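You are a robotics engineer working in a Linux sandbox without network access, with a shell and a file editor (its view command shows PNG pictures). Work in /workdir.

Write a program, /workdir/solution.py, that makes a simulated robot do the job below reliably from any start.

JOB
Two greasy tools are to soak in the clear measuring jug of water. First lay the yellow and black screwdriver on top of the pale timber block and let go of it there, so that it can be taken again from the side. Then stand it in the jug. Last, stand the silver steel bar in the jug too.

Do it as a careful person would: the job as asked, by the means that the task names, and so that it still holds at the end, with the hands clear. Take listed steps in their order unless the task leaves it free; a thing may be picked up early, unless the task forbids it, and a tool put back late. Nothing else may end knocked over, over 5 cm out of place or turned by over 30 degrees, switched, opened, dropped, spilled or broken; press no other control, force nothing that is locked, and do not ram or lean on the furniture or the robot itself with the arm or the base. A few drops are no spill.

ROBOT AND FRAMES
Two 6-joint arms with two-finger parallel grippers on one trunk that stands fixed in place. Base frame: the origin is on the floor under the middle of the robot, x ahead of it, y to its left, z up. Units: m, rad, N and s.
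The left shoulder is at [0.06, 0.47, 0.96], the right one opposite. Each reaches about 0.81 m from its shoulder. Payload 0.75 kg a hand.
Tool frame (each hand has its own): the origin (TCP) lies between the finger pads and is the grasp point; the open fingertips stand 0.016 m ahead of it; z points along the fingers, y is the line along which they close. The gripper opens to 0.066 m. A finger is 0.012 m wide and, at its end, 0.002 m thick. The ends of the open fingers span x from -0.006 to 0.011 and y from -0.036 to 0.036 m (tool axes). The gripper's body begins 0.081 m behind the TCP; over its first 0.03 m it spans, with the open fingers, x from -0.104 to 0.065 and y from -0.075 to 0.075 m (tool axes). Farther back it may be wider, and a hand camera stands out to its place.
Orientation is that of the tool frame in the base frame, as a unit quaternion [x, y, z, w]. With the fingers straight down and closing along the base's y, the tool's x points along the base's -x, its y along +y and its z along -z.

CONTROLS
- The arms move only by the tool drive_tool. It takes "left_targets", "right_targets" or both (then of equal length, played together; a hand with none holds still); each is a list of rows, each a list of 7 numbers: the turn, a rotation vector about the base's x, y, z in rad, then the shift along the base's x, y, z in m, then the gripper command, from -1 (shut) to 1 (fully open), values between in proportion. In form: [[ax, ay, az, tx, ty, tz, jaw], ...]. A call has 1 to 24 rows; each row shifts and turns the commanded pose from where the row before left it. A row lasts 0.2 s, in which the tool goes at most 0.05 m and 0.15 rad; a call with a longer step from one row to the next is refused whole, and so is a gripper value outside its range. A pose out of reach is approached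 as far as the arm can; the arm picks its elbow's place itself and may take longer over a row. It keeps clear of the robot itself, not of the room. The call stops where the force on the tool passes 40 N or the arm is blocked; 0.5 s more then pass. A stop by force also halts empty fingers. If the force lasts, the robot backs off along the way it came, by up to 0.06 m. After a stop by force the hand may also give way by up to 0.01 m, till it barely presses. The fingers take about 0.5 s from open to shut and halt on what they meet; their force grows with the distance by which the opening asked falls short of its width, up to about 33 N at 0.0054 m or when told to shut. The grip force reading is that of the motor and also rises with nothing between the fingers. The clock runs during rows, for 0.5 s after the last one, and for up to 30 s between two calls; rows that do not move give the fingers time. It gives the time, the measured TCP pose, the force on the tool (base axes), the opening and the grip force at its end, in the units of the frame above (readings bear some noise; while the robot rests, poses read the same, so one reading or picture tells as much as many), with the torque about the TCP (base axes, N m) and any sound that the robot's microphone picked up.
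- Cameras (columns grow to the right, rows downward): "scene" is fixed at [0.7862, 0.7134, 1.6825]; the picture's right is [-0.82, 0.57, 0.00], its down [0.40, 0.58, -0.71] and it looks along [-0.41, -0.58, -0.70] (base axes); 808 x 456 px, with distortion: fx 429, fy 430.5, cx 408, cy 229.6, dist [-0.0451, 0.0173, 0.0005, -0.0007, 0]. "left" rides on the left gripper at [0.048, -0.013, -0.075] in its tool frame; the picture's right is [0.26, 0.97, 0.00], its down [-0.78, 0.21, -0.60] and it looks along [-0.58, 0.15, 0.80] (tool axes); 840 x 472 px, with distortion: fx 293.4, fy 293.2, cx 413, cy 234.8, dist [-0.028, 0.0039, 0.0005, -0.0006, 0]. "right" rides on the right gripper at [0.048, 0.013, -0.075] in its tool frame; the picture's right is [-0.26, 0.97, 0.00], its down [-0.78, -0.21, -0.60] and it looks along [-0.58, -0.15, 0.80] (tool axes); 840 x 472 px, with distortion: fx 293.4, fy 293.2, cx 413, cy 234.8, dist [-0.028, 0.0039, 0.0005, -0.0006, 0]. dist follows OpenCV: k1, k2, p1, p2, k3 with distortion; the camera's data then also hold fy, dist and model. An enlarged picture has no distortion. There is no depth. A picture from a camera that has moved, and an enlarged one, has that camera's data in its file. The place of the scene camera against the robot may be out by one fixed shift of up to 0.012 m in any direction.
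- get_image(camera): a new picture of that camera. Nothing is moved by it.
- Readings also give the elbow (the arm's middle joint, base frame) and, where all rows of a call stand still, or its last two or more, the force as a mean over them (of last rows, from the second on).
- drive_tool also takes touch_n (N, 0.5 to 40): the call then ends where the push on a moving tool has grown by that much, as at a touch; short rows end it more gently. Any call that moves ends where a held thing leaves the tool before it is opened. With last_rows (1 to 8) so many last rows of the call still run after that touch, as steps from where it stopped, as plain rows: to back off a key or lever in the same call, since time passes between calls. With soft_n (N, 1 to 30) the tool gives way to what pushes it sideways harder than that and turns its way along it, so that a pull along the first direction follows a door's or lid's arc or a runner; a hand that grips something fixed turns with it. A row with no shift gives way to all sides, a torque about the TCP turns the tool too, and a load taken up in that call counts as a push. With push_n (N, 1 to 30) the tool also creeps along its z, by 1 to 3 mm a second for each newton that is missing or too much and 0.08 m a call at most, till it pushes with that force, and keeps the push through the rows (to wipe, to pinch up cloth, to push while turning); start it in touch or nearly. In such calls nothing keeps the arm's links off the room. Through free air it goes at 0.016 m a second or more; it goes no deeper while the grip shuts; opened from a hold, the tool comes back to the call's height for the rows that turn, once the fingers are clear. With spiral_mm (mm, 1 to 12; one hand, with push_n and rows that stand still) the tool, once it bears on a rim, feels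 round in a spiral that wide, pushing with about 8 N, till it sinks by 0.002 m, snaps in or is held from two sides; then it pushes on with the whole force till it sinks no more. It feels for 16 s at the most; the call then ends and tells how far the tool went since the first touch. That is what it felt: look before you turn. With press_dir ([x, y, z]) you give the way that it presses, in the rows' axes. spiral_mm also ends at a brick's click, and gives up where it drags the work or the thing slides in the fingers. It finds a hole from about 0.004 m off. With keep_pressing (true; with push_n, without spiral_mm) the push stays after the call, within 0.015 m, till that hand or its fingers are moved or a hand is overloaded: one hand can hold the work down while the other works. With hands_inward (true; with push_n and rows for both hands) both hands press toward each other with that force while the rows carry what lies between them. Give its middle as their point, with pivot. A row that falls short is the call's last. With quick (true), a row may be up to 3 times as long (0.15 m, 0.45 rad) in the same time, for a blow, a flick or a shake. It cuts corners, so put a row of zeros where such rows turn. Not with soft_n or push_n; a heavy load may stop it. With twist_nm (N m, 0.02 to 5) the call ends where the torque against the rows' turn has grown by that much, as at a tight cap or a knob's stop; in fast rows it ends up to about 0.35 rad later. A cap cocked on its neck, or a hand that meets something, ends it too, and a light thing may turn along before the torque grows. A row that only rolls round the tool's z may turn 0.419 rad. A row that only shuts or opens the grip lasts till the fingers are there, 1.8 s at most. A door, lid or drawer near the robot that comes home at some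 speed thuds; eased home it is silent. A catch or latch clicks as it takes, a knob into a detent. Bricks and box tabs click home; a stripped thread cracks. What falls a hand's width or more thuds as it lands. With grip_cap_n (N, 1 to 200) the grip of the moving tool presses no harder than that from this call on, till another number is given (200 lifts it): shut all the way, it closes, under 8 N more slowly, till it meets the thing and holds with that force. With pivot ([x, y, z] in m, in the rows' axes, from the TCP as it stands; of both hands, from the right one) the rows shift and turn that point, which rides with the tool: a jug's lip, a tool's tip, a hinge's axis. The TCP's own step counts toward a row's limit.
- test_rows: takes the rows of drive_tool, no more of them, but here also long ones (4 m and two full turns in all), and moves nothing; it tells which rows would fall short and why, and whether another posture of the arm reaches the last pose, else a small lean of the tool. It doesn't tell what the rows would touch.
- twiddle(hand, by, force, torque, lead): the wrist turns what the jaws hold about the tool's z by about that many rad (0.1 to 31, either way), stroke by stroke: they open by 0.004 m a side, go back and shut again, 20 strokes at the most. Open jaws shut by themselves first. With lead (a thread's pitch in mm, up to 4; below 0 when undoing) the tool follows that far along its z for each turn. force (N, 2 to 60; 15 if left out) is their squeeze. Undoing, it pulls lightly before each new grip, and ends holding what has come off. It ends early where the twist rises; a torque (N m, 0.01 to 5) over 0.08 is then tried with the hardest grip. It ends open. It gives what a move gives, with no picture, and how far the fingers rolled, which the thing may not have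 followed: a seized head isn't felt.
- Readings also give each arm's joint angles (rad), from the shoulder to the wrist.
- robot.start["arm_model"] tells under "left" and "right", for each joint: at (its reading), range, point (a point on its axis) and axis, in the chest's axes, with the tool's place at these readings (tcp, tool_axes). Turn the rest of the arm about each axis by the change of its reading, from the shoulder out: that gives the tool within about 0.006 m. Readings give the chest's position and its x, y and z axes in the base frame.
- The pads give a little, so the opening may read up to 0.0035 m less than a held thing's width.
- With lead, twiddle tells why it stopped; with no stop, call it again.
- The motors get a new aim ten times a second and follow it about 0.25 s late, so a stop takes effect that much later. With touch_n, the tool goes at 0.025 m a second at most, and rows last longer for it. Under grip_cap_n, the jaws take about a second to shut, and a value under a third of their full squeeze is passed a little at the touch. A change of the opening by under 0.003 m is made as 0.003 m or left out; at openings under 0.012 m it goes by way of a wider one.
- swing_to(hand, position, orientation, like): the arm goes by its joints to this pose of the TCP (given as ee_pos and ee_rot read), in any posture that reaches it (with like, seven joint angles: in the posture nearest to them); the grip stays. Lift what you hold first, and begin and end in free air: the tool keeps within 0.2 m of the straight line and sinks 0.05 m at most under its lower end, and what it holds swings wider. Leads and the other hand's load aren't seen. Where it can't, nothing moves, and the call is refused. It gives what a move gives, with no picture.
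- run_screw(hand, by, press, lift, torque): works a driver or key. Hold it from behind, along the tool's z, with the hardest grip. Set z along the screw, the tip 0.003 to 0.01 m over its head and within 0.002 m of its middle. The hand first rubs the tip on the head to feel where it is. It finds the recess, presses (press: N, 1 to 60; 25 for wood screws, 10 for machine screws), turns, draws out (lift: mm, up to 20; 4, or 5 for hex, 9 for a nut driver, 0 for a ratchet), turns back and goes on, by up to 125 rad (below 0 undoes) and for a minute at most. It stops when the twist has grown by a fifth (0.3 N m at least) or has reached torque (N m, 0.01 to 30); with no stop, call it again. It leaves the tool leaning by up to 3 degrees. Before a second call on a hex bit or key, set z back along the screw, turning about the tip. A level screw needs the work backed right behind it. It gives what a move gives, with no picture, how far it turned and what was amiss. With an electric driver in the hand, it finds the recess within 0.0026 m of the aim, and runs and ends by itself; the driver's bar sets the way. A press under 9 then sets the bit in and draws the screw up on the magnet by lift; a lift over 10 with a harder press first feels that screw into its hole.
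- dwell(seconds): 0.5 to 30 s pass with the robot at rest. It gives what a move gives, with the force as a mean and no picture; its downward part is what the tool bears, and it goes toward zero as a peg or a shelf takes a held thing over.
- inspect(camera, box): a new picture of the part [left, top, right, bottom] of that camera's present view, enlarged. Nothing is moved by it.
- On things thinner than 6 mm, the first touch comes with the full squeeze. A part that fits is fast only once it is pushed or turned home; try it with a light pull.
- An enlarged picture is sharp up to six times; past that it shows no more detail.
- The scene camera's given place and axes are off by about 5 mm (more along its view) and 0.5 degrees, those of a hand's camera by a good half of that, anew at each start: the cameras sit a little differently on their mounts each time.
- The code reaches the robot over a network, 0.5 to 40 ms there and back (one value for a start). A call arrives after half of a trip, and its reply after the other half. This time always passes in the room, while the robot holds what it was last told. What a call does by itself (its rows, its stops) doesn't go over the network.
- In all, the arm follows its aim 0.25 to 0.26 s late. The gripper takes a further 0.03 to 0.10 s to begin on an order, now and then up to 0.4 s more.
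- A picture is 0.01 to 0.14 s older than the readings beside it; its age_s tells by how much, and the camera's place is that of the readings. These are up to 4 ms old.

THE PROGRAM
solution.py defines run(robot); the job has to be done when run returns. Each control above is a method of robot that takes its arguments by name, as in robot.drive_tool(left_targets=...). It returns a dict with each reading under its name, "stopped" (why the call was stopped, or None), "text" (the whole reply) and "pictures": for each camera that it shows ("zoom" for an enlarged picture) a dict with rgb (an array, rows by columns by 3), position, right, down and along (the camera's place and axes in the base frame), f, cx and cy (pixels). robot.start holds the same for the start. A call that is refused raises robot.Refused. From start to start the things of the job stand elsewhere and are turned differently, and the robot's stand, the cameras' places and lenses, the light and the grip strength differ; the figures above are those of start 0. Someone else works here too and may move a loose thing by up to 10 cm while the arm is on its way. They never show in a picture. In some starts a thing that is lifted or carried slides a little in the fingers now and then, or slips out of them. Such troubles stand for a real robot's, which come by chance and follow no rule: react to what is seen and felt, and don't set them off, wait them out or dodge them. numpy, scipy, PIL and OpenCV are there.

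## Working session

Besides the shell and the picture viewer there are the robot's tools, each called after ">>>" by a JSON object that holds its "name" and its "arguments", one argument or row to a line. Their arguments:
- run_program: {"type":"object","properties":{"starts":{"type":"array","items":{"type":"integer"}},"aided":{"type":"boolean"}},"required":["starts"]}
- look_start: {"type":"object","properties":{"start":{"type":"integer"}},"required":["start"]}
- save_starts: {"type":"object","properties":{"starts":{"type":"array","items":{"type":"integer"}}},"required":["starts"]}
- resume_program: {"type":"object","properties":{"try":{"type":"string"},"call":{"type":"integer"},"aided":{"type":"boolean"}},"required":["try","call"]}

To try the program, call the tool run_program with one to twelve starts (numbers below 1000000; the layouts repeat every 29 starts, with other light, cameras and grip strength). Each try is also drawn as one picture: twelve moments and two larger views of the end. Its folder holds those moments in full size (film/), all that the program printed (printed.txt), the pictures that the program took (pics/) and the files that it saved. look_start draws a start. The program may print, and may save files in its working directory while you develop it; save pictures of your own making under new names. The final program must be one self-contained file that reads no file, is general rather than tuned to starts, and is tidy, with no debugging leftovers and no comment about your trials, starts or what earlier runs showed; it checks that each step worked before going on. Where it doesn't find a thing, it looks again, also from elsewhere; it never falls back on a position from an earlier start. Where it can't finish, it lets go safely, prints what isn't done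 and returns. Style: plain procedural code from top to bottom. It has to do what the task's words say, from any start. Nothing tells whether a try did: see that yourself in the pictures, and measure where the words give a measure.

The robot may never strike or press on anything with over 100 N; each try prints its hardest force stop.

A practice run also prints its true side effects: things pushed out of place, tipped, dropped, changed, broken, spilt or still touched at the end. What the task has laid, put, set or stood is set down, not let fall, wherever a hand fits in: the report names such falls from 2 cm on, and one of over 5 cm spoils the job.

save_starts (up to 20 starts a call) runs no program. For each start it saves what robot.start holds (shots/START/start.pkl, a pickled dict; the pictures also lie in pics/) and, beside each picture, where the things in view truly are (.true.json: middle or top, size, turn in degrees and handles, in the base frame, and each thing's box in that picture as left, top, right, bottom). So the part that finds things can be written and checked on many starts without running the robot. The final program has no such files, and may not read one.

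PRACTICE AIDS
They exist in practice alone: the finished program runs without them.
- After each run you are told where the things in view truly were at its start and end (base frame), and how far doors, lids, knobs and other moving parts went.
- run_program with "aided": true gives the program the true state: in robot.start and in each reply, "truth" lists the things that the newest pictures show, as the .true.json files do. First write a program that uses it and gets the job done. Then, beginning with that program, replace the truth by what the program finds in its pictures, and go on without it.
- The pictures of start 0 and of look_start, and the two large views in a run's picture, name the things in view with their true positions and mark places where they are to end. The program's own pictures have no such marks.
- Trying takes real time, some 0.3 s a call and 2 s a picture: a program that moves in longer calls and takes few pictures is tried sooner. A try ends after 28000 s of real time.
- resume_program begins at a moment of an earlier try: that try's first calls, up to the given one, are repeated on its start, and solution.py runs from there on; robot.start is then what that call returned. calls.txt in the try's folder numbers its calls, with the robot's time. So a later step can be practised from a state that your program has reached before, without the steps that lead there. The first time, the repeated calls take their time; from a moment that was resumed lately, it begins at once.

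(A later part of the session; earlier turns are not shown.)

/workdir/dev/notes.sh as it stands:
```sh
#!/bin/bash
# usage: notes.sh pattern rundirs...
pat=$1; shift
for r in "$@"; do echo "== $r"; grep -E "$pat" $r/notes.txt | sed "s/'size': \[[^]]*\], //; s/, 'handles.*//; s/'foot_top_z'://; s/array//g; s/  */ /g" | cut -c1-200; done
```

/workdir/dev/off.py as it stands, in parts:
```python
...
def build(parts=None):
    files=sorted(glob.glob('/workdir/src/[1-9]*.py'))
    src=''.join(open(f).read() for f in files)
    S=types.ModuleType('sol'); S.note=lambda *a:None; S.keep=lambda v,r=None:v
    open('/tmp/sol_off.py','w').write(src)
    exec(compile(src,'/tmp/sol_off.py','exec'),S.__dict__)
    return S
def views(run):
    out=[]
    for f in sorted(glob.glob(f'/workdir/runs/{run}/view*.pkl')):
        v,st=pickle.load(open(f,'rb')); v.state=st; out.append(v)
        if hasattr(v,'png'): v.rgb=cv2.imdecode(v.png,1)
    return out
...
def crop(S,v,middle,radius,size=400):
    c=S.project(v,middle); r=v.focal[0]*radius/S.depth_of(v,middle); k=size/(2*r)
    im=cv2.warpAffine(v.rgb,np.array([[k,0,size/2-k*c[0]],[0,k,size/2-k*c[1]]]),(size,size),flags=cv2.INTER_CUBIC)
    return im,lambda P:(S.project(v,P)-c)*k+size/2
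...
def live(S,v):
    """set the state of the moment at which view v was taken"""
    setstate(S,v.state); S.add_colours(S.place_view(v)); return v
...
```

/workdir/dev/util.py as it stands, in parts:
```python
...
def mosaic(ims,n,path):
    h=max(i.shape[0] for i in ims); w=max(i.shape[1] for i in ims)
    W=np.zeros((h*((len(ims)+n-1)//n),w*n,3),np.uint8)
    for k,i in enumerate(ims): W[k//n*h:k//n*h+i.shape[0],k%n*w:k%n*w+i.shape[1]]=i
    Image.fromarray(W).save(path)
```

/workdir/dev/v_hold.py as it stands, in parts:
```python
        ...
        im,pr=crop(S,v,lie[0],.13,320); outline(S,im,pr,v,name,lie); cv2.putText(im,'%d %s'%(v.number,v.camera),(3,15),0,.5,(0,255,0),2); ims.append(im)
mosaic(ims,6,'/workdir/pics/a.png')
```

>>> {"name": "run_program", "arguments": {
  "starts": [1,2,3,14,24,26],
  "aided": true
}}

```text
start 1: the program ran to its end; ended at 347 s after 163 calls; force stops 0; side effects: none; picture: runs/013_start1/film.png
truly, at the start (base frame, m): cross screwdriver middle [0.38, 0.422, 0.875], turned -164.0 degrees; small pale timber block middle [0.34, 0.08, 0.92], turned -90.0 degrees; measuring jug middle [0.508, -0.045, 0.932], turned 110.0 degrees; extension bar middle [0.308, -0.148, 0.869], turned 82.0 degrees; jog button middle [0.582, 0.186, 0.929], slid to -0.0 (shut 0.0, open 0.004); conveyor stop button middle [0.582, 0.228, 0.929], slid to -0.0 (shut 0.0, open 0.004); counter zero button middle [0.582, 0.144, 0.929], slid to -0.0 (shut 0.0, open 0.004); conveyor start button middle [0.582, 0.27, 0.929], slid to -0.0 (shut 0.0, open 0.004); line main switch middle [0.588, 0.092, 0.932], turned to 90.0 degrees (shut 0.0, open 90.0)
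truly, at the end (base frame, m): cross screwdriver middle [0.504, -0.055, 0.953], turned 9.0 degrees; small pale timber block middle [0.34, 0.08, 0.92], turned -90.0 degrees; measuring jug middle [0.505, -0.045, 0.932], turned 112.0 degrees; extension bar middle [0.52, -0.065, 0.929], turned -140.0 degrees
truly, parts that move: jog button slides from 0 (shut) to 4 (open) mm: -0 at the start, -0 to -0 on the way, -0 at the end; conveyor stop button slides from 0 (shut) to 4 (open) mm: -0 at the start, -0 to -0 on the way, -0 at the end; counter zero button slides from 0 (shut) to 4 (open) mm: -0 at the start, -0 to -0 on the way, -0 at the end; conveyor start button slides from 0 (shut) to 4 (open) mm: -0 at the start, -0 to -0 on the way, -0 at the end; line main switch turns from 0 (shut) to 90 (open) degrees: 90 at the start, 90 to 90 on the way, 90 at the end; speed dial turns from 0 (shut) to 100 (open) degrees: 50 at the start, 50 to 50 on the way, 50 at the end; syringe plunger slides from 0 (shut) to 66 (open) mm: -0 at the start, -0 to -0 on the way, -0 at the end; conveyor emergency stop slides from 0 (shut) to 8 (open) mm: 0 at the start, 0 to 0 on the way, 0 at the end

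start 2: the program ran to its end; ended at 373 s after 180 calls; force stops 0; side effects: none; picture: runs/013_start2/film.png
truly, at the start (base frame, m): cross screwdriver middle [0.351, 0.388, 0.875], turned 71.0 degrees; small pale timber block middle [0.319, 0.128, 0.92], turned 156.0 degrees; measuring jug middle [0.569, -0.155, 0.932], turned -116.0 degrees; extension bar middle [0.268, -0.247, 0.869], turned 62.0 degrees; counter zero button middle [0.532, 0.144, 0.929], slid to -0.0 (shut 0.0, open 0.004); jog button middle [0.532, 0.186, 0.929], slid to -0.0 (shut 0.0, open 0.004); line main switch middle [0.538, 0.092, 0.932], turned to 90.0 degrees (shut 0.0, open 90.0); conveyor stop button middle [0.532, 0.228, 0.929], slid to -0.0 (shut 0.0, open 0.004); conveyor start button middle [0.532, 0.27, 0.929], slid to -0.0 (shut 0.0, open 0.004); speed dial middle [0.617, 0.16, 0.933], turned to 50.0 degrees (shut 0.0, open 100.0); conveyor emergency stop middle [0.63, 0.092, 0.951], slid to 0.0 (shut 0.0, open 0.008)
truly, at the end (base frame, m): cross screwdriver middle [0.563, -0.118, 0.959], turned -41.0 degrees; small pale timber block middle [0.319, 0.128, 0.92], turned 156.0 degrees; measuring jug middle [0.569, -0.155, 0.932], turned -116.0 degrees; extension bar middle [0.584, -0.137, 0.931], turned 42.0 degrees; conveyor start button middle [0.532, 0.27, 0.929], slid to -0.0 (shut 0.0, open 0.004); syringe plunger middle [0.63, 0.572, 0.876], slid to -0.0 (shut 0.0, open 0.066); syringe plunger middle [0.633, 0.603, 0.876], slid to -0.0 (shut 0.0, open 0.066)
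truly, parts that move: counter zero button slides from 0 (shut) to 4 (open) mm: -0 at the start, -0 to -0 on the way, -0 at the end; jog button slides from 0 (shut) to 4 (open) mm: -0 at the start, -0 to -0 on the way, -0 at the end; line main switch turns from 0 (shut) to 90 (open) degrees: 90 at the start, 90 to 90 on the way, 90 at the end; conveyor stop button slides from 0 (shut) to 4 (open) mm: -0 at the start, -0 to -0 on the way, -0 at the end; conveyor start button slides from 0 (shut) to 4 (open) mm: -0 at the start, -0 to -0 on the way, -0 at the end; speed dial turns from 0 (shut) to 100 (open) degrees: 50 at the start, 50 to 50 on the way, 50 at the end; conveyor emergency stop slides from 0 (shut) to 8 (open) mm: 0 at the start, 0 to 0 on the way, 0 at the end; syringe plunger slides from 0 (shut) to 66 (open) mm: -0 at the start, -0 to -0 on the way, -0 at the end

start 3: the program ran to its end; ended at 305 s after 150 calls; force stops 0; side effects: none; picture: runs/013_start3/film.png
truly, at the start (base frame, m): cross screwdriver middle [0.558, 0.274, 0.875], turned -106.0 degrees; small pale timber block middle [0.373, 0.068, 0.92], turned 68.0 degrees; measuring jug middle [0.596, -0.147, 0.932], turned 38.0 degrees; extension bar middle [0.328, -0.202, 0.869], turned -75.0 degrees
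truly, at the end (base frame, m): cross screwdriver middle [0.573, -0.154, 0.95], turned -32.0 degrees; small pale timber block middle [0.373, 0.068, 0.92], turned 68.0 degrees; measuring jug middle [0.595, -0.147, 0.932], turned 35.0 degrees; extension bar middle [0.598, -0.17, 0.932], turned 35.0 degrees
truly, parts that move: conveyor start button slides from 0 (shut) to 4 (open) mm: -0 at the start, -0 to -0 on the way, -0 at the end; conveyor stop button slides from 0 (shut) to 4 (open) mm: -0 at the start, -0 to -0 on the way, -0 at the end; jog button slides from 0 (shut) to 4 (open) mm: -0 at the start, -0 to -0 on the way, -0 at the end; counter zero button slides from 0 (shut) to 4 (open) mm: -0 at the start, -0 to -0 on the way, -0 at the end; line main switch turns from 0 (shut) to 90 (open) degrees: 90 at the start, 90 to 90 on the way, 90 at the end; speed dial turns from 0 (shut) to 100 (open) degrees: 50 at the start, 50 to 50 on the way, 50 at the end; conveyor emergency stop slides from 0 (shut) to 8 (open) mm: 0 at the start, 0 to 0 on the way, 0 at the end; loading table right drawer slides from 0 (shut) to 340 (open) mm: 0 at the start, 0 to 0 on the way, 0 at the end

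start 14: the program ran to its end; ended at 454 s after 222 calls; force stops 0; side effects: none; picture: runs/013_start14/film.png
truly, at the start (base frame, m): cross screwdriver middle [0.391, 0.403, 0.875], turned -65.0 degrees; small pale timber block middle [0.355, 0.101, 0.92], turned -176.0 degrees; measuring jug middle [0.583, -0.095, 0.932], turned 29.0 degrees; extension bar middle [0.327, -0.217, 0.869], turned -153.0 degrees; jog button middle [0.532, 0.186, 0.929], slid to -0.0 (shut 0.0, open 0.004); counter zero button middle [0.532, 0.144, 0.929], slid to -0.0 (shut 0.0, open 0.004); conveyor stop button middle [0.532, 0.228, 0.929], slid to -0.0 (shut 0.0, open 0.004); conveyor start button middle [0.532, 0.27, 0.929], slid to -0.0 (shut 0.0, open 0.004); line main switch middle [0.538, 0.092, 0.932], turned to 90.0 degrees (shut 0.0, open 90.0); speed dial middle [0.617, 0.16, 0.933], turned to 50.0 degrees (shut 0.0, open 100.0); conveyor emergency stop middle [0.63, 0.092, 0.951], slid to 0.0 (shut 0.0, open 0.008)
truly, at the end (base frame, m): cross screwdriver middle [0.556, -0.111, 0.95], turned -6.0 degrees; small pale timber block middle [0.355, 0.101, 0.92], turned -176.0 degrees; measuring jug middle [0.579, -0.1, 0.932], turned 24.0 degrees; extension bar middle [0.585, -0.113, 0.935], turned 41.0 degrees; conveyor start button middle [0.532, 0.27, 0.929], slid to -0.0 (shut 0.0, open 0.004); conveyor stop button middle [0.532, 0.228, 0.929], slid to -0.0 (shut 0.0, open 0.004)
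truly, parts that move: jog button slides from 0 (shut) to 4 (open) mm: -0 at the start, -0 to -0 on the way, -0 at the end; counter zero button slides from 0 (shut) to 4 (open) mm: -0 at the start, -0 to -0 on the way, -0 at the end; conveyor stop button slides from 0 (shut) to 4 (open) mm: -0 at the start, -0 to -0 on the way, -0 at the end; conveyor start button slides from 0 (shut) to 4 (open) mm: -0 at the start, -0 to -0 on the way, -0 at the end; line main switch turns from 0 (shut) to 90 (open) degrees: 90 at the start, 90 to 90 on the way, 90 at the end; speed dial turns from 0 (shut) to 100 (open) degrees: 50 at the start, 50 to 50 on the way, 50 at the end; conveyor emergency stop slides from 0 (shut) to 8 (open) mm: 0 at the start, 0 to 0 on the way, 0 at the end; syringe plunger slides from 0 (shut) to 66 (open) mm: -0 at the start, -0 to -0 on the way, -0 at the end
trouble: the screwdriver slipped out of the fingers
trouble: the screwdriver slipped out of the fingers
trouble: the bar slipped out of the fingers

start 24: the program ran to its end; ended at 457 s after 214 calls; force stops 0; side effects: none; picture: runs/013_start24/film.png
truly, at the start (base frame, m): cross screwdriver middle [0.381, 0.33, 0.875], turned -5.0 degrees; small pale timber block middle [0.343, 0.135, 0.92], turned 101.0 degrees; measuring jug middle [0.589, -0.036, 0.932], turned -156.0 degrees; extension bar middle [0.465, -0.256, 0.869], turned 4.0 degrees; line main switch middle [0.538, 0.142, 0.932], turned to 90.0 degrees (shut 0.0, open 90.0); counter zero button middle [0.532, 0.194, 0.929], slid to -0.0 (shut 0.0, open 0.004); jog button middle [0.532, 0.236, 0.929], slid to -0.0 (shut 0.0, open 0.004); conveyor stop button middle [0.532, 0.278, 0.929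], slid to -0.0 (shut 0.0, open 0.004); conveyor start button middle [0.532, 0.32, 0.929], slid to -0.0 (shut 0.0, open 0.004); conveyor emergency stop middle [0.63, 0.142, 0.951], slid to 0.0 (shut 0.0, open 0.008)
truly, at the end (base frame, m): cross screwdriver middle [0.59, -0.017, 0.951], turned 15.0 degrees; small pale timber block middle [0.343, 0.135, 0.92], turned 101.0 degrees; measuring jug middle [0.589, -0.036, 0.932], turned -156.0 degrees; extension bar middle [0.609, -0.057, 0.937], turned 105.0 degrees; conveyor start button middle [0.532, 0.32, 0.929], slid to -0.0 (shut 0.0, open 0.004); conveyor stop button middle [0.532, 0.278, 0.929], slid to -0.0 (shut 0.0, open 0.004); jog button middle [0.532, 0.236, 0.929], slid to -0.0 (shut 0.0, open 0.004)
truly, parts that move: line main switch turns from 0 (shut) to 90 (open) degrees: 90 at the start, 90 to 90 on the way, 90 at the end; counter zero button slides from 0 (shut) to 4 (open) mm: -0 at the start, -0 to -0 on the way, -0 at the end; jog button slides from 0 (shut) to 4 (open) mm: -0 at the start, -0 to -0 on the way, -0 at the end; conveyor stop button slides from 0 (shut) to 4 (open) mm: -0 at the start, -0 to -0 on the way, -0 at the end; conveyor start button slides from 0 (shut) to 4 (open) mm: -0 at the start, -0 to -0 on the way, -0 at the end; conveyor emergency stop slides from 0 (shut) to 8 (open) mm: 0 at the start, 0 to 0 on the way, 0 at the end; speed dial turns from 0 (shut) to 100 (open) degrees: 50 at the start, 50 to 50 on the way, 50 at the end; loading table right drawer slides from 0 (shut) to 340 (open) mm: 0 at the start, 0 to 0 on the way, 0 at the end
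trouble: the screwdriver is not to be found

start 26: the program ran to its end; ended at 406 s after 201 calls; force stops 0; side effects: none; picture: runs/013_start26/film.png
truly, at the start (base frame, m): cross screwdriver middle [0.398, 0.412, 0.875], turned 162.0 degrees; small pale timber block middle [0.335, 0.209, 0.92], turned 34.0 degrees; measuring jug middle [0.538, -0.17, 0.932], turned -71.0 degrees; extension bar middle [0.331, -0.248, 0.869], turned -143.0 degrees; counter zero button middle [0.532, 0.194, 0.929], slid to -0.0 (shut 0.0, open 0.004); line main switch middle [0.538, 0.142, 0.932], turned to 90.0 degrees (shut 0.0, open 90.0); jog button middle [0.532, 0.236, 0.929], slid to -0.0 (shut 0.0, open 0.004); conveyor stop button middle [0.532, 0.278, 0.929], slid to -0.0 (shut 0.0, open 0.004); conveyor start button middle [0.532, 0.32, 0.929], slid to -0.0 (shut 0.0, open 0.004); conveyor emergency stop middle [0.63, 0.142, 0.951], slid to 0.0 (shut 0.0, open 0.008); speed dial middle [0.617, 0.21, 0.933], turned to 50.0 degrees (shut 0.0, open 100.0)
truly, at the end (base frame, m): cross screwdriver middle [0.528, -0.152, 0.952], turned -23.0 degrees; small pale timber block middle [0.335, 0.209, 0.92], turned 34.0 degrees; measuring jug middle [0.538, -0.17, 0.932], turned -71.0 degrees; extension bar middle [0.544, -0.172, 0.931], turned -149.0 degrees; conveyor start button middle [0.532, 0.32, 0.929], slid to -0.0 (shut 0.0, open 0.004); conveyor stop button middle [0.532, 0.278, 0.929], slid to -0.0 (shut 0.0, open 0.004); jog button middle [0.532, 0.236, 0.929], slid to -0.0 (shut 0.0, open 0.004)
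truly, parts that move: counter zero button slides from 0 (shut) to 4 (open) mm: -0 at the start, -0 to -0 on the way, -0 at the end; line main switch turns from 0 (shut) to 90 (open) degrees: 90 at the start, 90 to 90 on the way, 90 at the end; jog button slides from 0 (shut) to 4 (open) mm: -0 at the start, -0 to -0 on the way, -0 at the end; conveyor stop button slides from 0 (shut) to 4 (open) mm: -0 at the start, -0 to -0 on the way, -0 at the end; conveyor start button slides from 0 (shut) to 4 (open) mm: -0 at the start, -0 to -0 on the way, -0 at the end; conveyor emergency stop slides from 0 (shut) to 8 (open) mm: 0 at the start, 0 to 0 on the way, 0 at the end; speed dial turns from 0 (shut) to 100 (open) degrees: 50 at the start, 50 to 50 on the way, 50 at the end; loading table right drawer slides from 0 (shut) to 340 (open) mm: 0 at the start, 0 to 0 on the way, 0 at the end
trouble: the fingers missed the screwdriver
trouble: the bar has to be gripped anew
```

```bash
cd /workdir && dev/notes.sh 'STOP|TROUBLE|hold |take|pregrasp|gripped|set_down|at release|before rel|standing|close' runs/013_start14 runs/013_start2 | cut -c1-170
```

```text
== runs/013_start14
 71.7 close screwdriver #16 score 0.98 [0.394 0.404 0.875] [ 0.397 -0.918 -0. ] ERR [ 1. -0.5 0. ] yaw -2 {'tilt': 0, [0.86, 0.891]
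 71.7 take left screwdriver cost 0.0 (([-0.036, 0. , 0.004]), ([-1., -0., 0.]))
 75.3 pregrasp screwdriver #17 score 0.81 [0.393 0.407 0.875] [ 0.404 -0.915 -0. ] ERR [-0.2 2.1 0. ] yaw -1 {'tilt': 0, [0.86, 0.891]
 80.2 gripped 0.0297 [-0.036 0. 0.003] [-1. -0. 0.004] [1.1, 0.6, 6.0]
 93.8 hold 4 0 screwdriver #21 score 1.19 [0.394 0.403 0.911] [ 0.399 -0.915 -0.069] ERR [-1.3 0.6 -5.7] yaw -1 {'tilt': 3, [0.9, 0.935]
 107.6 set_down screwdriver cost 0.4 (([0.357, 0.103, 0.995]), ([ 0.97 , 0.244, -0. ]))
 118.2 hold 4 0 screwdriver #24 score 1.09 [0.357 0.102 1.056] [ 0.968 0.243 -0.065] ERR [-0.2 -0.2 -2.6] yaw -1 {'tilt': 3, [1.041, 1.077]
 127.9 at release [-1.036 0.052 -1.289] [5.4, -7.3, 11.3]
 127.9 before release screwdriver #27 score 0.00 [0.357 0.103 0.995] [ 0.97 0.244 -0. ] ERR [ 1. -1. 0.] yaw -1 {'tilt': 3, [0.979, 1.012]
 141.5 close screwdriver #29 score 0.98 [0.354 0.103 0.995] [ 0.976 0.218 -0. ] ERR [-0.4 -0.5 0. ] yaw -2 {'tilt': 0, [0.98, 1.011]
 141.5 take right screwdriver cost 1.6 (([-0.047, -0. , 0.053]), ([-0.707, -0. , 0.707]))
 148.1 pregrasp screwdriver #30 score 0.50 [0.349 0.102 0.995] [ 0.967 0.255 -0. ] ERR [-5.6 -1.3 0. ] yaw -0 {'tilt': 0, [0.98, 1.011]
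 154.4 gripped 0.0318 [-0.047 -0. 0.053] [-0.703 -0. 0.712] [0.6, 7.5, 6.6]
 156.6 STOP right stopped in row 7 (right hand): the held thing left the tool; the commanded pose is now the [0.283 0.088 1.034] [-0.7, -5.5, -2.5]
 156.6 TROUBLE the screwdriver slipped out of the fingers
 174.7 close screwdriver #33 score 0.98 [0.351 0.105 0.995] [ 0.973 0.23 -0. ] ERR [-1. -1.3 0. ] yaw -3 {'tilt': 0, [0.98, 1.011]
 174.7 take right screwdriver cost 1.4 (([0.051, 0. , 0.053]), ([0.707, 0. , 0.707]))
 191.0 pregrasp screwdriver #34 score 0.88 [0.35 0.107 0.995] [ 0.961 0.275 -0. ] ERR [-1.9 0.7 0. ] yaw -0 {'tilt': 0, [0.98, 1.011]
 201.1 gripped 0.0315 [0.041 0. 0.063] [ 0.703 -0. 0.711] [3.2, 22.8, 1.9]
 208.7 hold -2 0 screwdriver #38 score 1.37 [0.347 0.107 1.033] [ 0.973 0.222 -0.055] ERR [-2.7 -0.5 -2.2] yaw -1 {'tilt': 2, [1.017, 1.054]
 216.3 set_down screwdriver cost 0.8 (([ 0.56 , -0.079, 0.96 ]), ([ 0.158, -0.283, -0.946]))
 219.7 STOP right stopped in row 8 (right hand): the held thing left the tool; the commanded pose is now the [0.322 0.044 1.118] [-0.7, -3.0, -2.1]
 219.7 TROUBLE the screwdriver slipped out of the fingers
 235.3 close screwdriver #40 score 0.98 [0.348 0.082 0.995] [ 0.999 -0.037 -0. ] ERR [-1.3 -1.1 0. ] yaw -2 {'tilt': 0, [0.98, 1.011]
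 235.3 take right screwdriver cost 2.1 (([0.051, 0. , 0.059]), ([0.707, 0. , 0.707]))
 250.2 pregrasp screwdriver #41 score 0.87 [0.346 0.083 0.995] [ 1. 0.006 -0. ] ERR [-3.1 -0.9 0. ] yaw 0 {'tilt': 0, [0.98, 1.011]
 259.1 gripped 0.033 [ 0.048 -0. 0.063] [ 0.706 -0. 0.708] [-1.1, -22.5, 0.2]
 268.5 hold -2 0 screwdriver #45 score 1.29 [0.346 0.082 1.028] [ 0.998 -0.032 -0.052] ERR [-2.1 -1.3 -3.8] yaw -2 {'tilt': 1, [1.015, 1.049]
 278.5 set_down screwdriver cost 0.7 (([ 0.562, -0.078, 0.96 ]), ([ 0.13 , -0.305, -0.944]))
 288.5 hold -4 0 screwdriver #48 score 1.44 [ 0.526 -0.109 1.144] [ 0.408 0.034 -0.912] ERR [-1.4 5.4 2.6] yaw 4 {'tilt': 105, [1.039, 1.243]
 305.2 at release [ 0.216 -0.247 1.114] [-11.2, -10.2, -3.4]
 305.2 before release screwdriver #51 score 0.00 [ 0.562 -0.078 0.96 ] [ 0.13 -0.305 -0.944] ERR [-6.7 15.4 -4.8] yaw -5 {'tilt': 83, [0.86, 1.069]
 313.9 standing screwdriver #53 score 0.00 [ 0.562 -0.078 0.96 ] [ 0.13 -0.305 -0.944] ERR [15.3 26.4 0.2] yaw -53 {'tilt': 98, [0.856, 1.064]
 323.0 close bar #55 score 1.12 [ 0.331 -0.215 0.868] [-0.89 -0.456 -0. ] ERR [ 2.3 1. -1. ] yaw 0 {'tilt': 0, [0.86, 0.879]}
 323.0 take right bar cost 5.2 (([-0.044, 0. , 0.043]), ([ 0.848, 0. , -0.53 ]))
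 329.6 pregrasp bar #56 score 0.75 [ 0.326 -0.217 0.868] [-0.886 -0.464 -0. ] ERR [-2.8 -1.5 -1. ] yaw 1 {'tilt': 0, [0.86, 0.879]}
 339.5 gripped 0.01 [-0.049 0. 0.045] [ 0.859 -0. -0.511] [-1.4, -1.8, 1.8]
 346.3 hold 16 -4 bar #60 score 0.74 [ 0.333 -0.226 0.89 ] [-0.868 -0.403 0.289] ERR [ 1. -0. -3.3] yaw -0 {'tilt': 19, [0.859, 0.927]}
 355.2 set_down bar cost 3.5 (([ 0.577, -0.127, 0.934]), ([ 0.318, -0.14 , 0.938]))
 358.6 STOP right stopped in row 8 (right hand): the held thing left the tool; the commanded pose is now the [ 0.268 -0.216 1.012] [2.3, 3.0, 1.8]
 358.6 TROUBLE the bar slipped out of the fingers
 370.3 close bar #62 score 1.15 [ 0.303 -0.218 0.868] [-0.899 -0.437 -0. ] ERR [ 2.1 2. -1. ] yaw -1 {'tilt': 11, [0.858, 0.88]}
 370.3 take right bar cost 5.0 (([-0.044, 0. , 0.043]), ([ 0.848, 0. , -0.53 ]))
 377.2 pregrasp bar #63 score 0.68 [ 0.302 -0.22 0.868] [-0.904 -0.427 -0. ] ERR [ 1.1 0.8 -1. ] yaw -2 {'tilt': 11, [0.858, 0.88]}
 386.1 gripped 0.0103 [-0.045 -0. 0.043] [ 0.85 0. -0.526] [0.0, -0.4, 2.7]
 393.5 hold 0 0 bar #67 score 0.87 [ 0.304 -0.22 0.908] [-0.9 -0.436 -0. ] ERR [ 1.7 0.7 -3.4] yaw -0 {'tilt': 10, [0.9, 0.922]}
 403.1 set_down bar cost 3.0 (([ 0.591, -0.115, 0.932]), ([0.356, 0.199, 0.913]))
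 417.8 hold -2 4 bar #70 score 0.75 [ 0.571 -0.099 1.11 ] [-0.077 -0.13 0.989] ERR [-2.5 1.3 2.9] yaw 12 {'tilt': 98, [1.031, 1.183]}
 437.1 at release [ 1.14 -0.635 5.669] [9.9, 3.9, -4.3]
 437.1 before release bar #73 score 0.00 [ 0.591 -0.115 0.932] [0.356 0.199 0.913] ERR [ 7.1 6.5 -17.5] yaw -1 {'tilt': 74, [0.875, 1.025]}
 444.2 standing bar #75 score 0.00 [ 0.591 -0.115 0.932] [0.356 0.199 0.913] ERR [ 4.1 -3.5 -2.5] yaw -12 {'tilt': 70, [0.862, 1.008]}
== runs/013_start2
 73.6 close screwdriver #16 score 0.99 [0.348 0.389 0.875] [ 0.319 0.948 -0. ] ERR [-1.4 0.5 0. ] yaw 0 {'tilt': 0, [0.86, 0.891]
 73.6 take left screwdriver cost 0.0 (([-0.036, -0. , 0.004]), ([-1., -0., 0.]))
 78.0 pregrasp screwdriver #17 score 0.80 [0.348 0.385 0.875] [ 0.34 0.94 -0. ] ERR [-1.9 -3.4 0. ] yaw -1 {'tilt': 0, [0.86, 0.891]
 82.9 gripped 0.0301 [-0.036 0. 0.004] [-1. 0. 0.006] [5.0, -1.9, 8.7]
 91.2 hold 4 0 screwdriver #21 score 0.96 [0.349 0.389 0.91 ] [ 0.325 0.943 -0.071] ERR [-1.9 0.5 -4.6] yaw 0 {'tilt': 2, [0.898, 0.932]
 99.7 set_down screwdriver cost 2.1 (([0.327, 0.149, 0.995]), ([ 0.895, 0.445, -0. ]))
 109.0 hold 5 0 screwdriver #24 score 1.09 [0.324 0.149 1.057] [ 0.889 0.45 -0.088] ERR [-0.3 -0.1 -3.5] yaw -0 {'tilt': 1, [1.044, 1.077]
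 115.8 set_down screwdriver cost 8.2 (([0.318, 0.129, 0.995]), ([ 0.833, -0.553, -0. ]))
 127.0 hold 0 0 screwdriver #29 score 1.21 [0.317 0.129 1.059] [ 0.833 -0.553 -0.003] ERR [-0.5 -0.2 -2.8] yaw 0 {'tilt': 5, [1.039, 1.085]
 136.6 at release [ 0.099 -1.626 -0.35 ] [4.2, -6.0, 12.5]
 136.6 before release screwdriver #32 score 0.00 [0.318 0.129 0.995] [ 0.833 -0.553 -0. ] ERR [-1. 1. -3.] yaw -1 {'tilt': 4, [0.977, 1.018]
 150.9 close screwdriver #34 score 0.98 [0.319 0.128 0.995] [ 0.81 -0.587 -0. ] ERR [-0.7 0.3 0. ] yaw -3 {'tilt': 0, [0.98, 1.011]
 150.9 take left screwdriver cost 7.8 (([-0.055, -0. , 0.044]), ([-0.819, -0. , 0.574]))
 160.9 pregrasp screwdriver #35 score 0.63 [0.315 0.131 0.995] [ 0.831 -0.557 -0. ] ERR [-4.6 3.7 0. ] yaw -1 {'tilt': 0, [0.98, 1.011]
 165.7 gripped 0.0317 [-0.054 -0. 0.044] [-0.818 0. 0.576] [-0.2, -1.1, 5.5]
 171.7 hold 2 0 screwdriver #39 score 0.94 [0.317 0.13 1.029] [ 0.807 -0.589 -0.048] ERR [-2. 2.1 -5.9] yaw -0 {'tilt': 2, [1.018, 1.052]
 178.4 set_down screwdriver cost 6.3 (([ 0.561, -0.126, 0.958]), ([ 0.302, -0.242, -0.922]))
 189.7 hold 6 0 screwdriver #42 score 1.04 [ 0.527 -0.091 1.118] [ 0.505 -0.453 -0.735] ERR [2. 0.7 4.8] yaw 0 {'tilt': 131, [1.026, 1.2]
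 195.2 set_down screwdriver cost 6.8 (([ 0.565, -0.127, 0.956]), ([ 0.277, -0.321, -0.906]))
 211.9 hold -4 0 screwdriver #47 score 0.95 [ 0.535 -0.088 1.083] [ 0.524 -0.588 -0.616] ERR [ 0.2 -0.8 7.5] yaw -1 {'tilt': 134, [0.994, 1.157]
 233.0 at release [ 0.402 -0.02 0.537] [12.5, -11.5, 7.7]
 233.0 before release screwdriver #50 score 0.00 [ 0.565 -0.127 0.956] [ 0.277 -0.321 -0.906] ERR [-0.3 -6.1 -4.6] yaw -10 {'tilt': 102, [0.857, 1.065]
 241.2 standing screwdriver #52 score 0.00 [ 0.565 -0.127 0.956] [ 0.277 -0.321 -0.906] ERR [ 3.7 -9.1 -2.6] yaw -8 {'tilt': 105, [0.855, 1.063]
 251.0 close bar #54 score 1.10 [ 0.265 -0.247 0.868] [ 0.442 0.897 -0. ] ERR [-2. -0.4 -1. ] yaw 2 {'tilt': 0, [0.86, 0.879]}
 251.0 take right bar cost 5.4 (([ 0.048, -0. , 0.043]), ([-0.848, 0. , -0.53 ]))
 256.6 pregrasp bar #55 score 0.80 [ 0.267 -0.245 0.868] [ 0.462 0.887 -0. ] ERR [ 0.6 1.1 -1. ] yaw 0 {'tilt': 0, [0.86, 0.879]}
 263.3 gripped 0.0101 [0.046 0. 0.043] [-0.845 -0. -0.535] [10.7, 16.1, -0.2]
 271.4 hold -15 0 bar #59 score 1.16 [ 0.269 -0.241 0.891] [0.424 0.864 0.271] ERR [-0.4 1.7 -1.3] yaw -0 {'tilt': 19, [0.859, 0.926]}
 281.6 set_down bar cost 4.0 (([ 0.59 , -0.155, 0.932]), ([0.399, 0.175, 0.9 ]))
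 294.4 hold -5 -4 bar #62 score 0.34 [ 0.546 -0.163 1.102] [-0.256 -0.201 0.946] ERR [ 3.4 -0.8 1. ] yaw -8 {'tilt': 109, [1.027, 1.176]}
 302.8 set_down bar cost 3.7 (([ 0.592, -0.16 , 0.934]), ([0.368, 0.055, 0.928]))
 311.6 hold 0 -16 bar #67 score 0.45 [ 0.554 -0.161 1.089] [ 0.001 -0.093 0.996] ERR [ 2.2 -1.6 -16.7] yaw 1 {'tilt': 92, [1.03, 1.181]}
 320.4 set_down bar cost 2.5 (([ 0.576, -0.171, 0.936]), ([ 0.213, -0.194, 0.958]))
 329.2 hold 1 12 bar #72 score 0.50 [ 0.531 -0.18 1.111] [-0.187 -0.264 0.946] ERR [ 2.8 -0.8 -3.9] yaw -1 {'tilt': 104, [1.04, 1.189]}
 338.2 set_down bar cost 3.6 (([ 0.588, -0.165, 0.934]), ([ 0.349, -0.046, 0.936]))
 346.8 hold 2 4 bar #77 score 0.48 [ 0.538 -0.173 1.106] [-0.117 -0.25 0.961] ERR [ 1. -0. 0.1] yaw -0 {'tilt': 102, [1.03, 1.181]}
 361.7 at release [-0.072 0.707 -1.458] [-22.4, -14.3, -10.3]
 361.7 before release bar #80 score 0.00 [ 0.588 -0.165 0.934] [ 0.349 -0.046 0.936] ERR [ 15.2 -1. -18.8] yaw -2 {'tilt': 77, [0.877, 1.029]}
 369.5 standing bar #82 score 0.00 [ 0.588 -0.165 0.934] [ 0.349 -0.046 0.936] ERR [ 5.2 -28. 3.2] yaw -49 {'tilt': 61, [0.861, 1.001]}
```

```bash
cd /workdir && dev/notes.sh 'STOP|TROUBLE|sighting|take|pregrasp|gripped|close' runs/013_start24 runs/013_start26 | cut -c1-130
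```

```text
== runs/013_start24
 71.3 sighting screwdriver #15 score 0.95 [0.386 0.324 0.875] [ 0.997 -0.079 -0. ] ERR [0.3 0.6 0. ] yaw 0 {'tilt': 0, [0.86, 0.89
 75.2 close screwdriver #16 score 0.95 [0.385 0.322 0.875] [ 0.994 -0.105 -0. ] ERR [ 0. -1.3 0. ] yaw -1 {'tilt': 0, [0.86, 0.891
 75.2 take left screwdriver cost 0.8 (([-0.035, 0. , 0.02 ]), ([-0.966, -0. , 0.259]))
 78.9 pregrasp screwdriver #17 score 0.70 [0.382 0.323 0.875] [ 0.995 -0.097 -0. ] ERR [-3.2 -0.3 0. ] yaw -1 {'tilt': 0, [0.86, 0
 84.4 gripped 0.0297 [-0.036 0. 0.019] [-0.966 0. 0.259] [-0.5, 2.1, 5.2]
 135.1 sighting screwdriver #28 score 1.00 [0.347 0.126 0.995] [ 0.145 0.989 -0. ] ERR [0.7 0.1 0. ] yaw 1 {'tilt': 0, [0.98, 1.01
 145.4 close screwdriver #29 score 0.70 [0.346 0.126 0.995] [ 0.142 0.99 -0. ] ERR [-0.1 -0.3 0. ] yaw 1 {'tilt': 0, [0.98, 1.011]
 145.4 sighting screwdriver #30 score 0.99 [0.347 0.125 0.995] [ 0.147 0.989 -0. ] ERR [ 0.4 -0.8 0. ] yaw 1 {'tilt': 0, [0.98, 1.
 145.4 sighting screwdriver #31 score 0.99 [0.347 0.126 0.995] [ 0.147 0.989 -0. ] ERR [0.8 0. 0. ] yaw 1 {'tilt': 0, [0.98, 1.011
 145.4 sighting screwdriver #32 score 0.62 [0.347 0.129 0.995] [ 0.156 0.988 -0. ] ERR [0.7 2.6 0. ] yaw 0 {'tilt': 0, [0.98, 1.01
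 145.4 sighting screwdriver #33 score 0.90 [0.346 0.126 0.995] [ 0.145 0.989 -0. ] ERR [ 0.2 -0.5 0. ] yaw 1 {'tilt': 0, [0.98, 1.
 145.4 sighting screwdriver #34 score 0.72 [0.348 0.132 0.995] [ 0.151 0.989 -0. ] ERR [1.8 6.1 0. ] yaw 0 {'tilt': 0, [0.98, 1.01
 145.4 sighting screwdriver #35 score 0.94 [0.347 0.125 0.995] [ 0.149 0.989 -0. ] ERR [ 0.7 -0.9 0. ] yaw 0 {'tilt': 0, [0.98, 1.
 145.4 sighting screwdriver #36 score 1.01 [0.347 0.127 0.995] [ 0.168 0.986 -0. ] ERR [0.4 0.4 0. ] yaw -1 {'tilt': 0, [0.98, 1.0
 145.4 sighting screwdriver #37 score 0.97 [0.347 0.127 0.995] [ 0.156 0.988 -0. ] ERR [0.5 0.9 0. ] yaw 0 {'tilt': 0, [0.98, 1.01
 165.1 sighting screwdriver #38 score 0.86 [0.346 0.128 0.995] [ 0.17 0.985 -0. ] ERR [-0.5 2.1 0. ] yaw -1 {'tilt': 0, [0.98, 1.0
 167.8 sighting screwdriver #39 score 0.62 [0.345 0.122 0.995] [ 0.14 0.99 -0. ] ERR [-0.8 -4.5 0. ] yaw 1 {'tilt': 0, [0.98, 1.01
 170.8 sighting screwdriver #40 score 0.00
 174.3 sighting screwdriver #41 score 0.00
 183.0 sighting screwdriver #42 score 0.21 [0.45 0.025 0.995] [ 0.957 -0.291 -0. ] ERR [ 103.6 -100.8 0. ] yaw -98 {'tilt': 0, [0.
 191.0 sighting screwdriver #43 score 0.00
 199.6 sighting screwdriver #44 score 0.00
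 209.3 sighting screwdriver #45 score 0.00
 212.5 sighting screwdriver #46 score 0.00
 212.5 TROUBLE the screwdriver is not to be found
 218.0 sighting screwdriver #47 score 1.00 [0.346 0.127 0.995] [ 0.163 0.987 -0. ] ERR [0.1 0.8 0. ] yaw -0 {'tilt': 0, [0.98, 1.0
 222.2 close screwdriver #48 score 0.90 [0.345 0.129 0.995] [ 0.163 0.987 -0. ] ERR [-1.4 2.9 0. ] yaw -0 {'tilt': 0, [0.98, 1.011
 222.2 take left screwdriver cost 0.1 (([-0.036, -0. , 0.004]), ([-1., -0., 0.]))
 226.7 pregrasp screwdriver #49 score 0.78 [0.346 0.124 0.995] [ 0.163 0.987 -0. ] ERR [ 0.3 -1.8 0. ] yaw -0 {'tilt': 0, [0.98, 1
 232.7 gripped 0.029 [-0.035 0. 0.003] [-1. 0. 0.004] [8.7, -12.1, 0.1]
 284.2 sighting screwdriver #60 score 0.95 [0.349 0.132 0.995] [ 0.014 -1. -0. ] ERR [0.5 4.6 0. ] yaw -0 {'tilt': 0, [0.98, 1.011
 293.8 close screwdriver #61 score 0.95 [0.348 0.131 0.995] [-0.004 -1. -0. ] ERR [-0.1 3.3 0. ] yaw -1 {'tilt': 0, [0.98, 1.011]
 293.8 take left screwdriver cost 3.8 (([ 0.059, -0. , 0.044]), ([ 0.819, -0. , 0.574]))
 309.4 pregrasp screwdriver #62 score 0.74 [0.347 0.129 0.995] [-0.004 -1. -0. ] ERR [-1.3 2.3 0. ] yaw -1 {'tilt': 0, [0.98, 1.01
 314.2 gripped 0.0315 [0.059 0. 0.044] [0.818 0. 0.575] [-0.2, 0.4, 4.9]
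 367.0 sighting bar #75 score 0.92 [ 0.468 -0.265 0.868] [ 0.995 0.096 -0. ] ERR [-0.9 -1.9 -1. ] yaw 1 {'tilt': 0, [0.86, 0.879]}
 371.2 close bar #76 score 1.12 [ 0.464 -0.263 0.868] [ 0.998 0.058 -0. ] ERR [-4.9 -0.1 -1. ] yaw -1 {'tilt': 0, [0.86, 0.879]}
 371.2 take right bar cost 6.5 (([-0.045, -0. , 0.05 ]), ([-0.766, -0. , 0.643]))
 378.1 pregrasp bar #77 score 0.53 [ 0.458 -0.263 0.868] [ 0.996 0.084 -0. ] ERR [-11.1 -0.4 -1. ] yaw 1 {'tilt': 0, [0.86, 0.879]
 386.1 gripped 0.0169 [-0.044 -0. 0.05 ] [-0.766 0. 0.643] [-10.0, -6.8, 1.8]
== runs/013_start26
 69.8 sighting screwdriver #15 score 0.91 [0.399 0.415 0.875] [-0.938 0.347 -0. ] ERR [1.2 3.6 0. ] yaw -2 {'tilt': 0, [0.86, 0.89
 72.4 close screwdriver #16 score 0.98 [0.398 0.409 0.875] [-0.947 0.32 -0. ] ERR [-0.5 -2.2 0. ] yaw -1 {'tilt': 0, [0.86, 0.891]
 72.4 take left screwdriver cost 0.8 (([-0.035, -0. , 0. ]), ([-0.966, -0. , -0.259]))
 76.7 pregrasp screwdriver #17 score 0.78 [0.404 0.409 0.875] [-0.948 0.319 -0. ] ERR [ 5.5 -2.3 0. ] yaw -1 {'tilt': 0, [0.86, 0.
 83.8 gripped 0.0 [-0.037 0. -0. ] [-0.965 0. -0.262] [-7.1, 1.0, 2.2]
 83.8 TROUBLE the fingers missed the screwdriver
 93.5 sighting screwdriver #19 score 0.87 [0.35 0.488 0.875] [-0.948 0.317 -0. ] ERR [0.7 0.5 0. ] yaw 1 {'tilt': 0, [0.86, 0.891]
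 97.6 close screwdriver #20 score 0.76 [0.349 0.486 0.875] [-0.935 0.354 -0. ] ERR [-0.2 -1. 0. ] yaw -2 {'tilt': 0, [0.86, 0.891]
 97.6 take left screwdriver cost 0.0 (([ 0.04 , -0. , 0.004]), ([ 1., -0., 0.]))
 100.8 pregrasp screwdriver #21 score 0.84 [0.353 0.486 0.875] [-0.945 0.328 -0. ] ERR [ 3.5 -1.7 0. ] yaw -0 {'tilt': 0, [0.86, 0
 107.6 gripped 0.0299 [ 0.042 -0. 0.005] [ 1. -0. -0.003] [-3.4, -1.7, -2.1]
 158.2 sighting screwdriver #32 score 0.99 [0.337 0.207 0.995] [ 0.691 0.723 -0. ] ERR [-1. 0.1 0. ] yaw 1 {'tilt': 22, [0.974, 1.
 165.4 close screwdriver #33 score 0.88 [0.338 0.204 0.995] [ 0.686 0.728 -0. ] ERR [-0. -3.2 0. ] yaw 2 {'tilt': 22, [0.974, 1.01
 165.4 take right screwdriver cost 1.0 (([ 0.042, -0. , 0.061]), ([0.574, 0. , 0.819]))
 179.3 pregrasp screwdriver #34 score 0.82 [0.332 0.205 0.995] [ 0.692 0.722 -0. ] ERR [-6.3 -2.3 0. ] yaw 1 {'tilt': 22, [0.974, 
 185.1 gripped 0.0326 [ 0.044 -0. 0.061] [0.581 0. 0.814] [-4.6, -17.7, 0.4]
 234.2 sighting bar #47 score 0.84 [ 0.332 -0.245 0.868] [-0.812 -0.584 -0. ] ERR [ 0.5 3.9 -1. ] yaw -1 {'tilt': 0, [0.86, 0.879]
 237.9 close bar #48 score 0.99 [ 0.329 -0.248 0.868] [-0.804 -0.595 -0. ] ERR [-2.2 1. -1. ] yaw -0 {'tilt': 0, [0.86, 0.879]}
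 237.9 take right bar cost 0.2 (([ 0.01 , -0. , 0.011]), ([1., 0., 0.]))
 241.9 pregrasp bar #49 score 0.73 [ 0.328 -0.25 0.868] [-0.794 -0.608 -0. ] ERR [-2.6 -0.9 -1. ] yaw 0 {'tilt': 0, [0.86, 0.879]}
 247.9 gripped 0.0102 [0.01 0. 0.011] [ 1. -0. -0.] [1.5, 3.0, 8.4]
 305.3 TROUBLE the bar has to be gripped anew
 314.1 sighting bar #63 score 0.88 [ 0.392 -0.141 0.868] [-0.814 0.58 -0. ] ERR [-2.1 -1. -1. ] yaw -175 {'tilt': 0, [0.86, 0.879]
 320.2 close bar #64 score 0.98 [ 0.39 -0.14 0.868] [ 0.761 -0.648 -0. ] ERR [-4.1 0.1 -1. ] yaw -0 {'tilt': 0, [0.86, 0.879]}
 320.2 take right bar cost 2.9 (([0.049, 0. , 0.05 ]), ([0.766, 0. , 0.643]))
 327.6 pregrasp bar #65 score 0.76 [ 0.385 -0.135 0.868] [ 0.758 -0.652 -0. ] ERR [-9. 4.9 -1. ] yaw -1 {'tilt': 0, [0.86, 0.879]}
 332.6 gripped 0.017 [ 0.049 -0. 0.05 ] [0.763 0. 0.646] [-3.4, -10.3, 2.4]
```

```bash
cd /workdir && cat > dev/v_tag.py <<'EOF'
from off import *
S=build(); W=S.W
ims=[]
for run in sys.argv[4:]:
  run=os.path.basename(run)
  for v in views(run):
    if eval(sys.argv[1]):
        live(S,v); c=eval(sys.argv[2])
        im,pr=crop(S,v,np.array(c),float(sys.argv[3]),320); cv2.putText(im,'%s %d %s'%(run[9:],v.number,v.camera),(3,15),0,.5,(0,255,0),2); ims.append(im)
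mosaic(ims,min(6,len(ims)),'/workdir/pics/a.png')
EOF
cd dev; rm -f ../pics/a.png; python v_tag.py 'v.tag.startswith("standing") or (run[-2:]=="24" and v.number==29)' 'S.spot(W.jug,.96) if v.number>29 else S.spot(W.block,.99)' .12 013_start{1,2,3,14,24}
```

```text
(no output)
```

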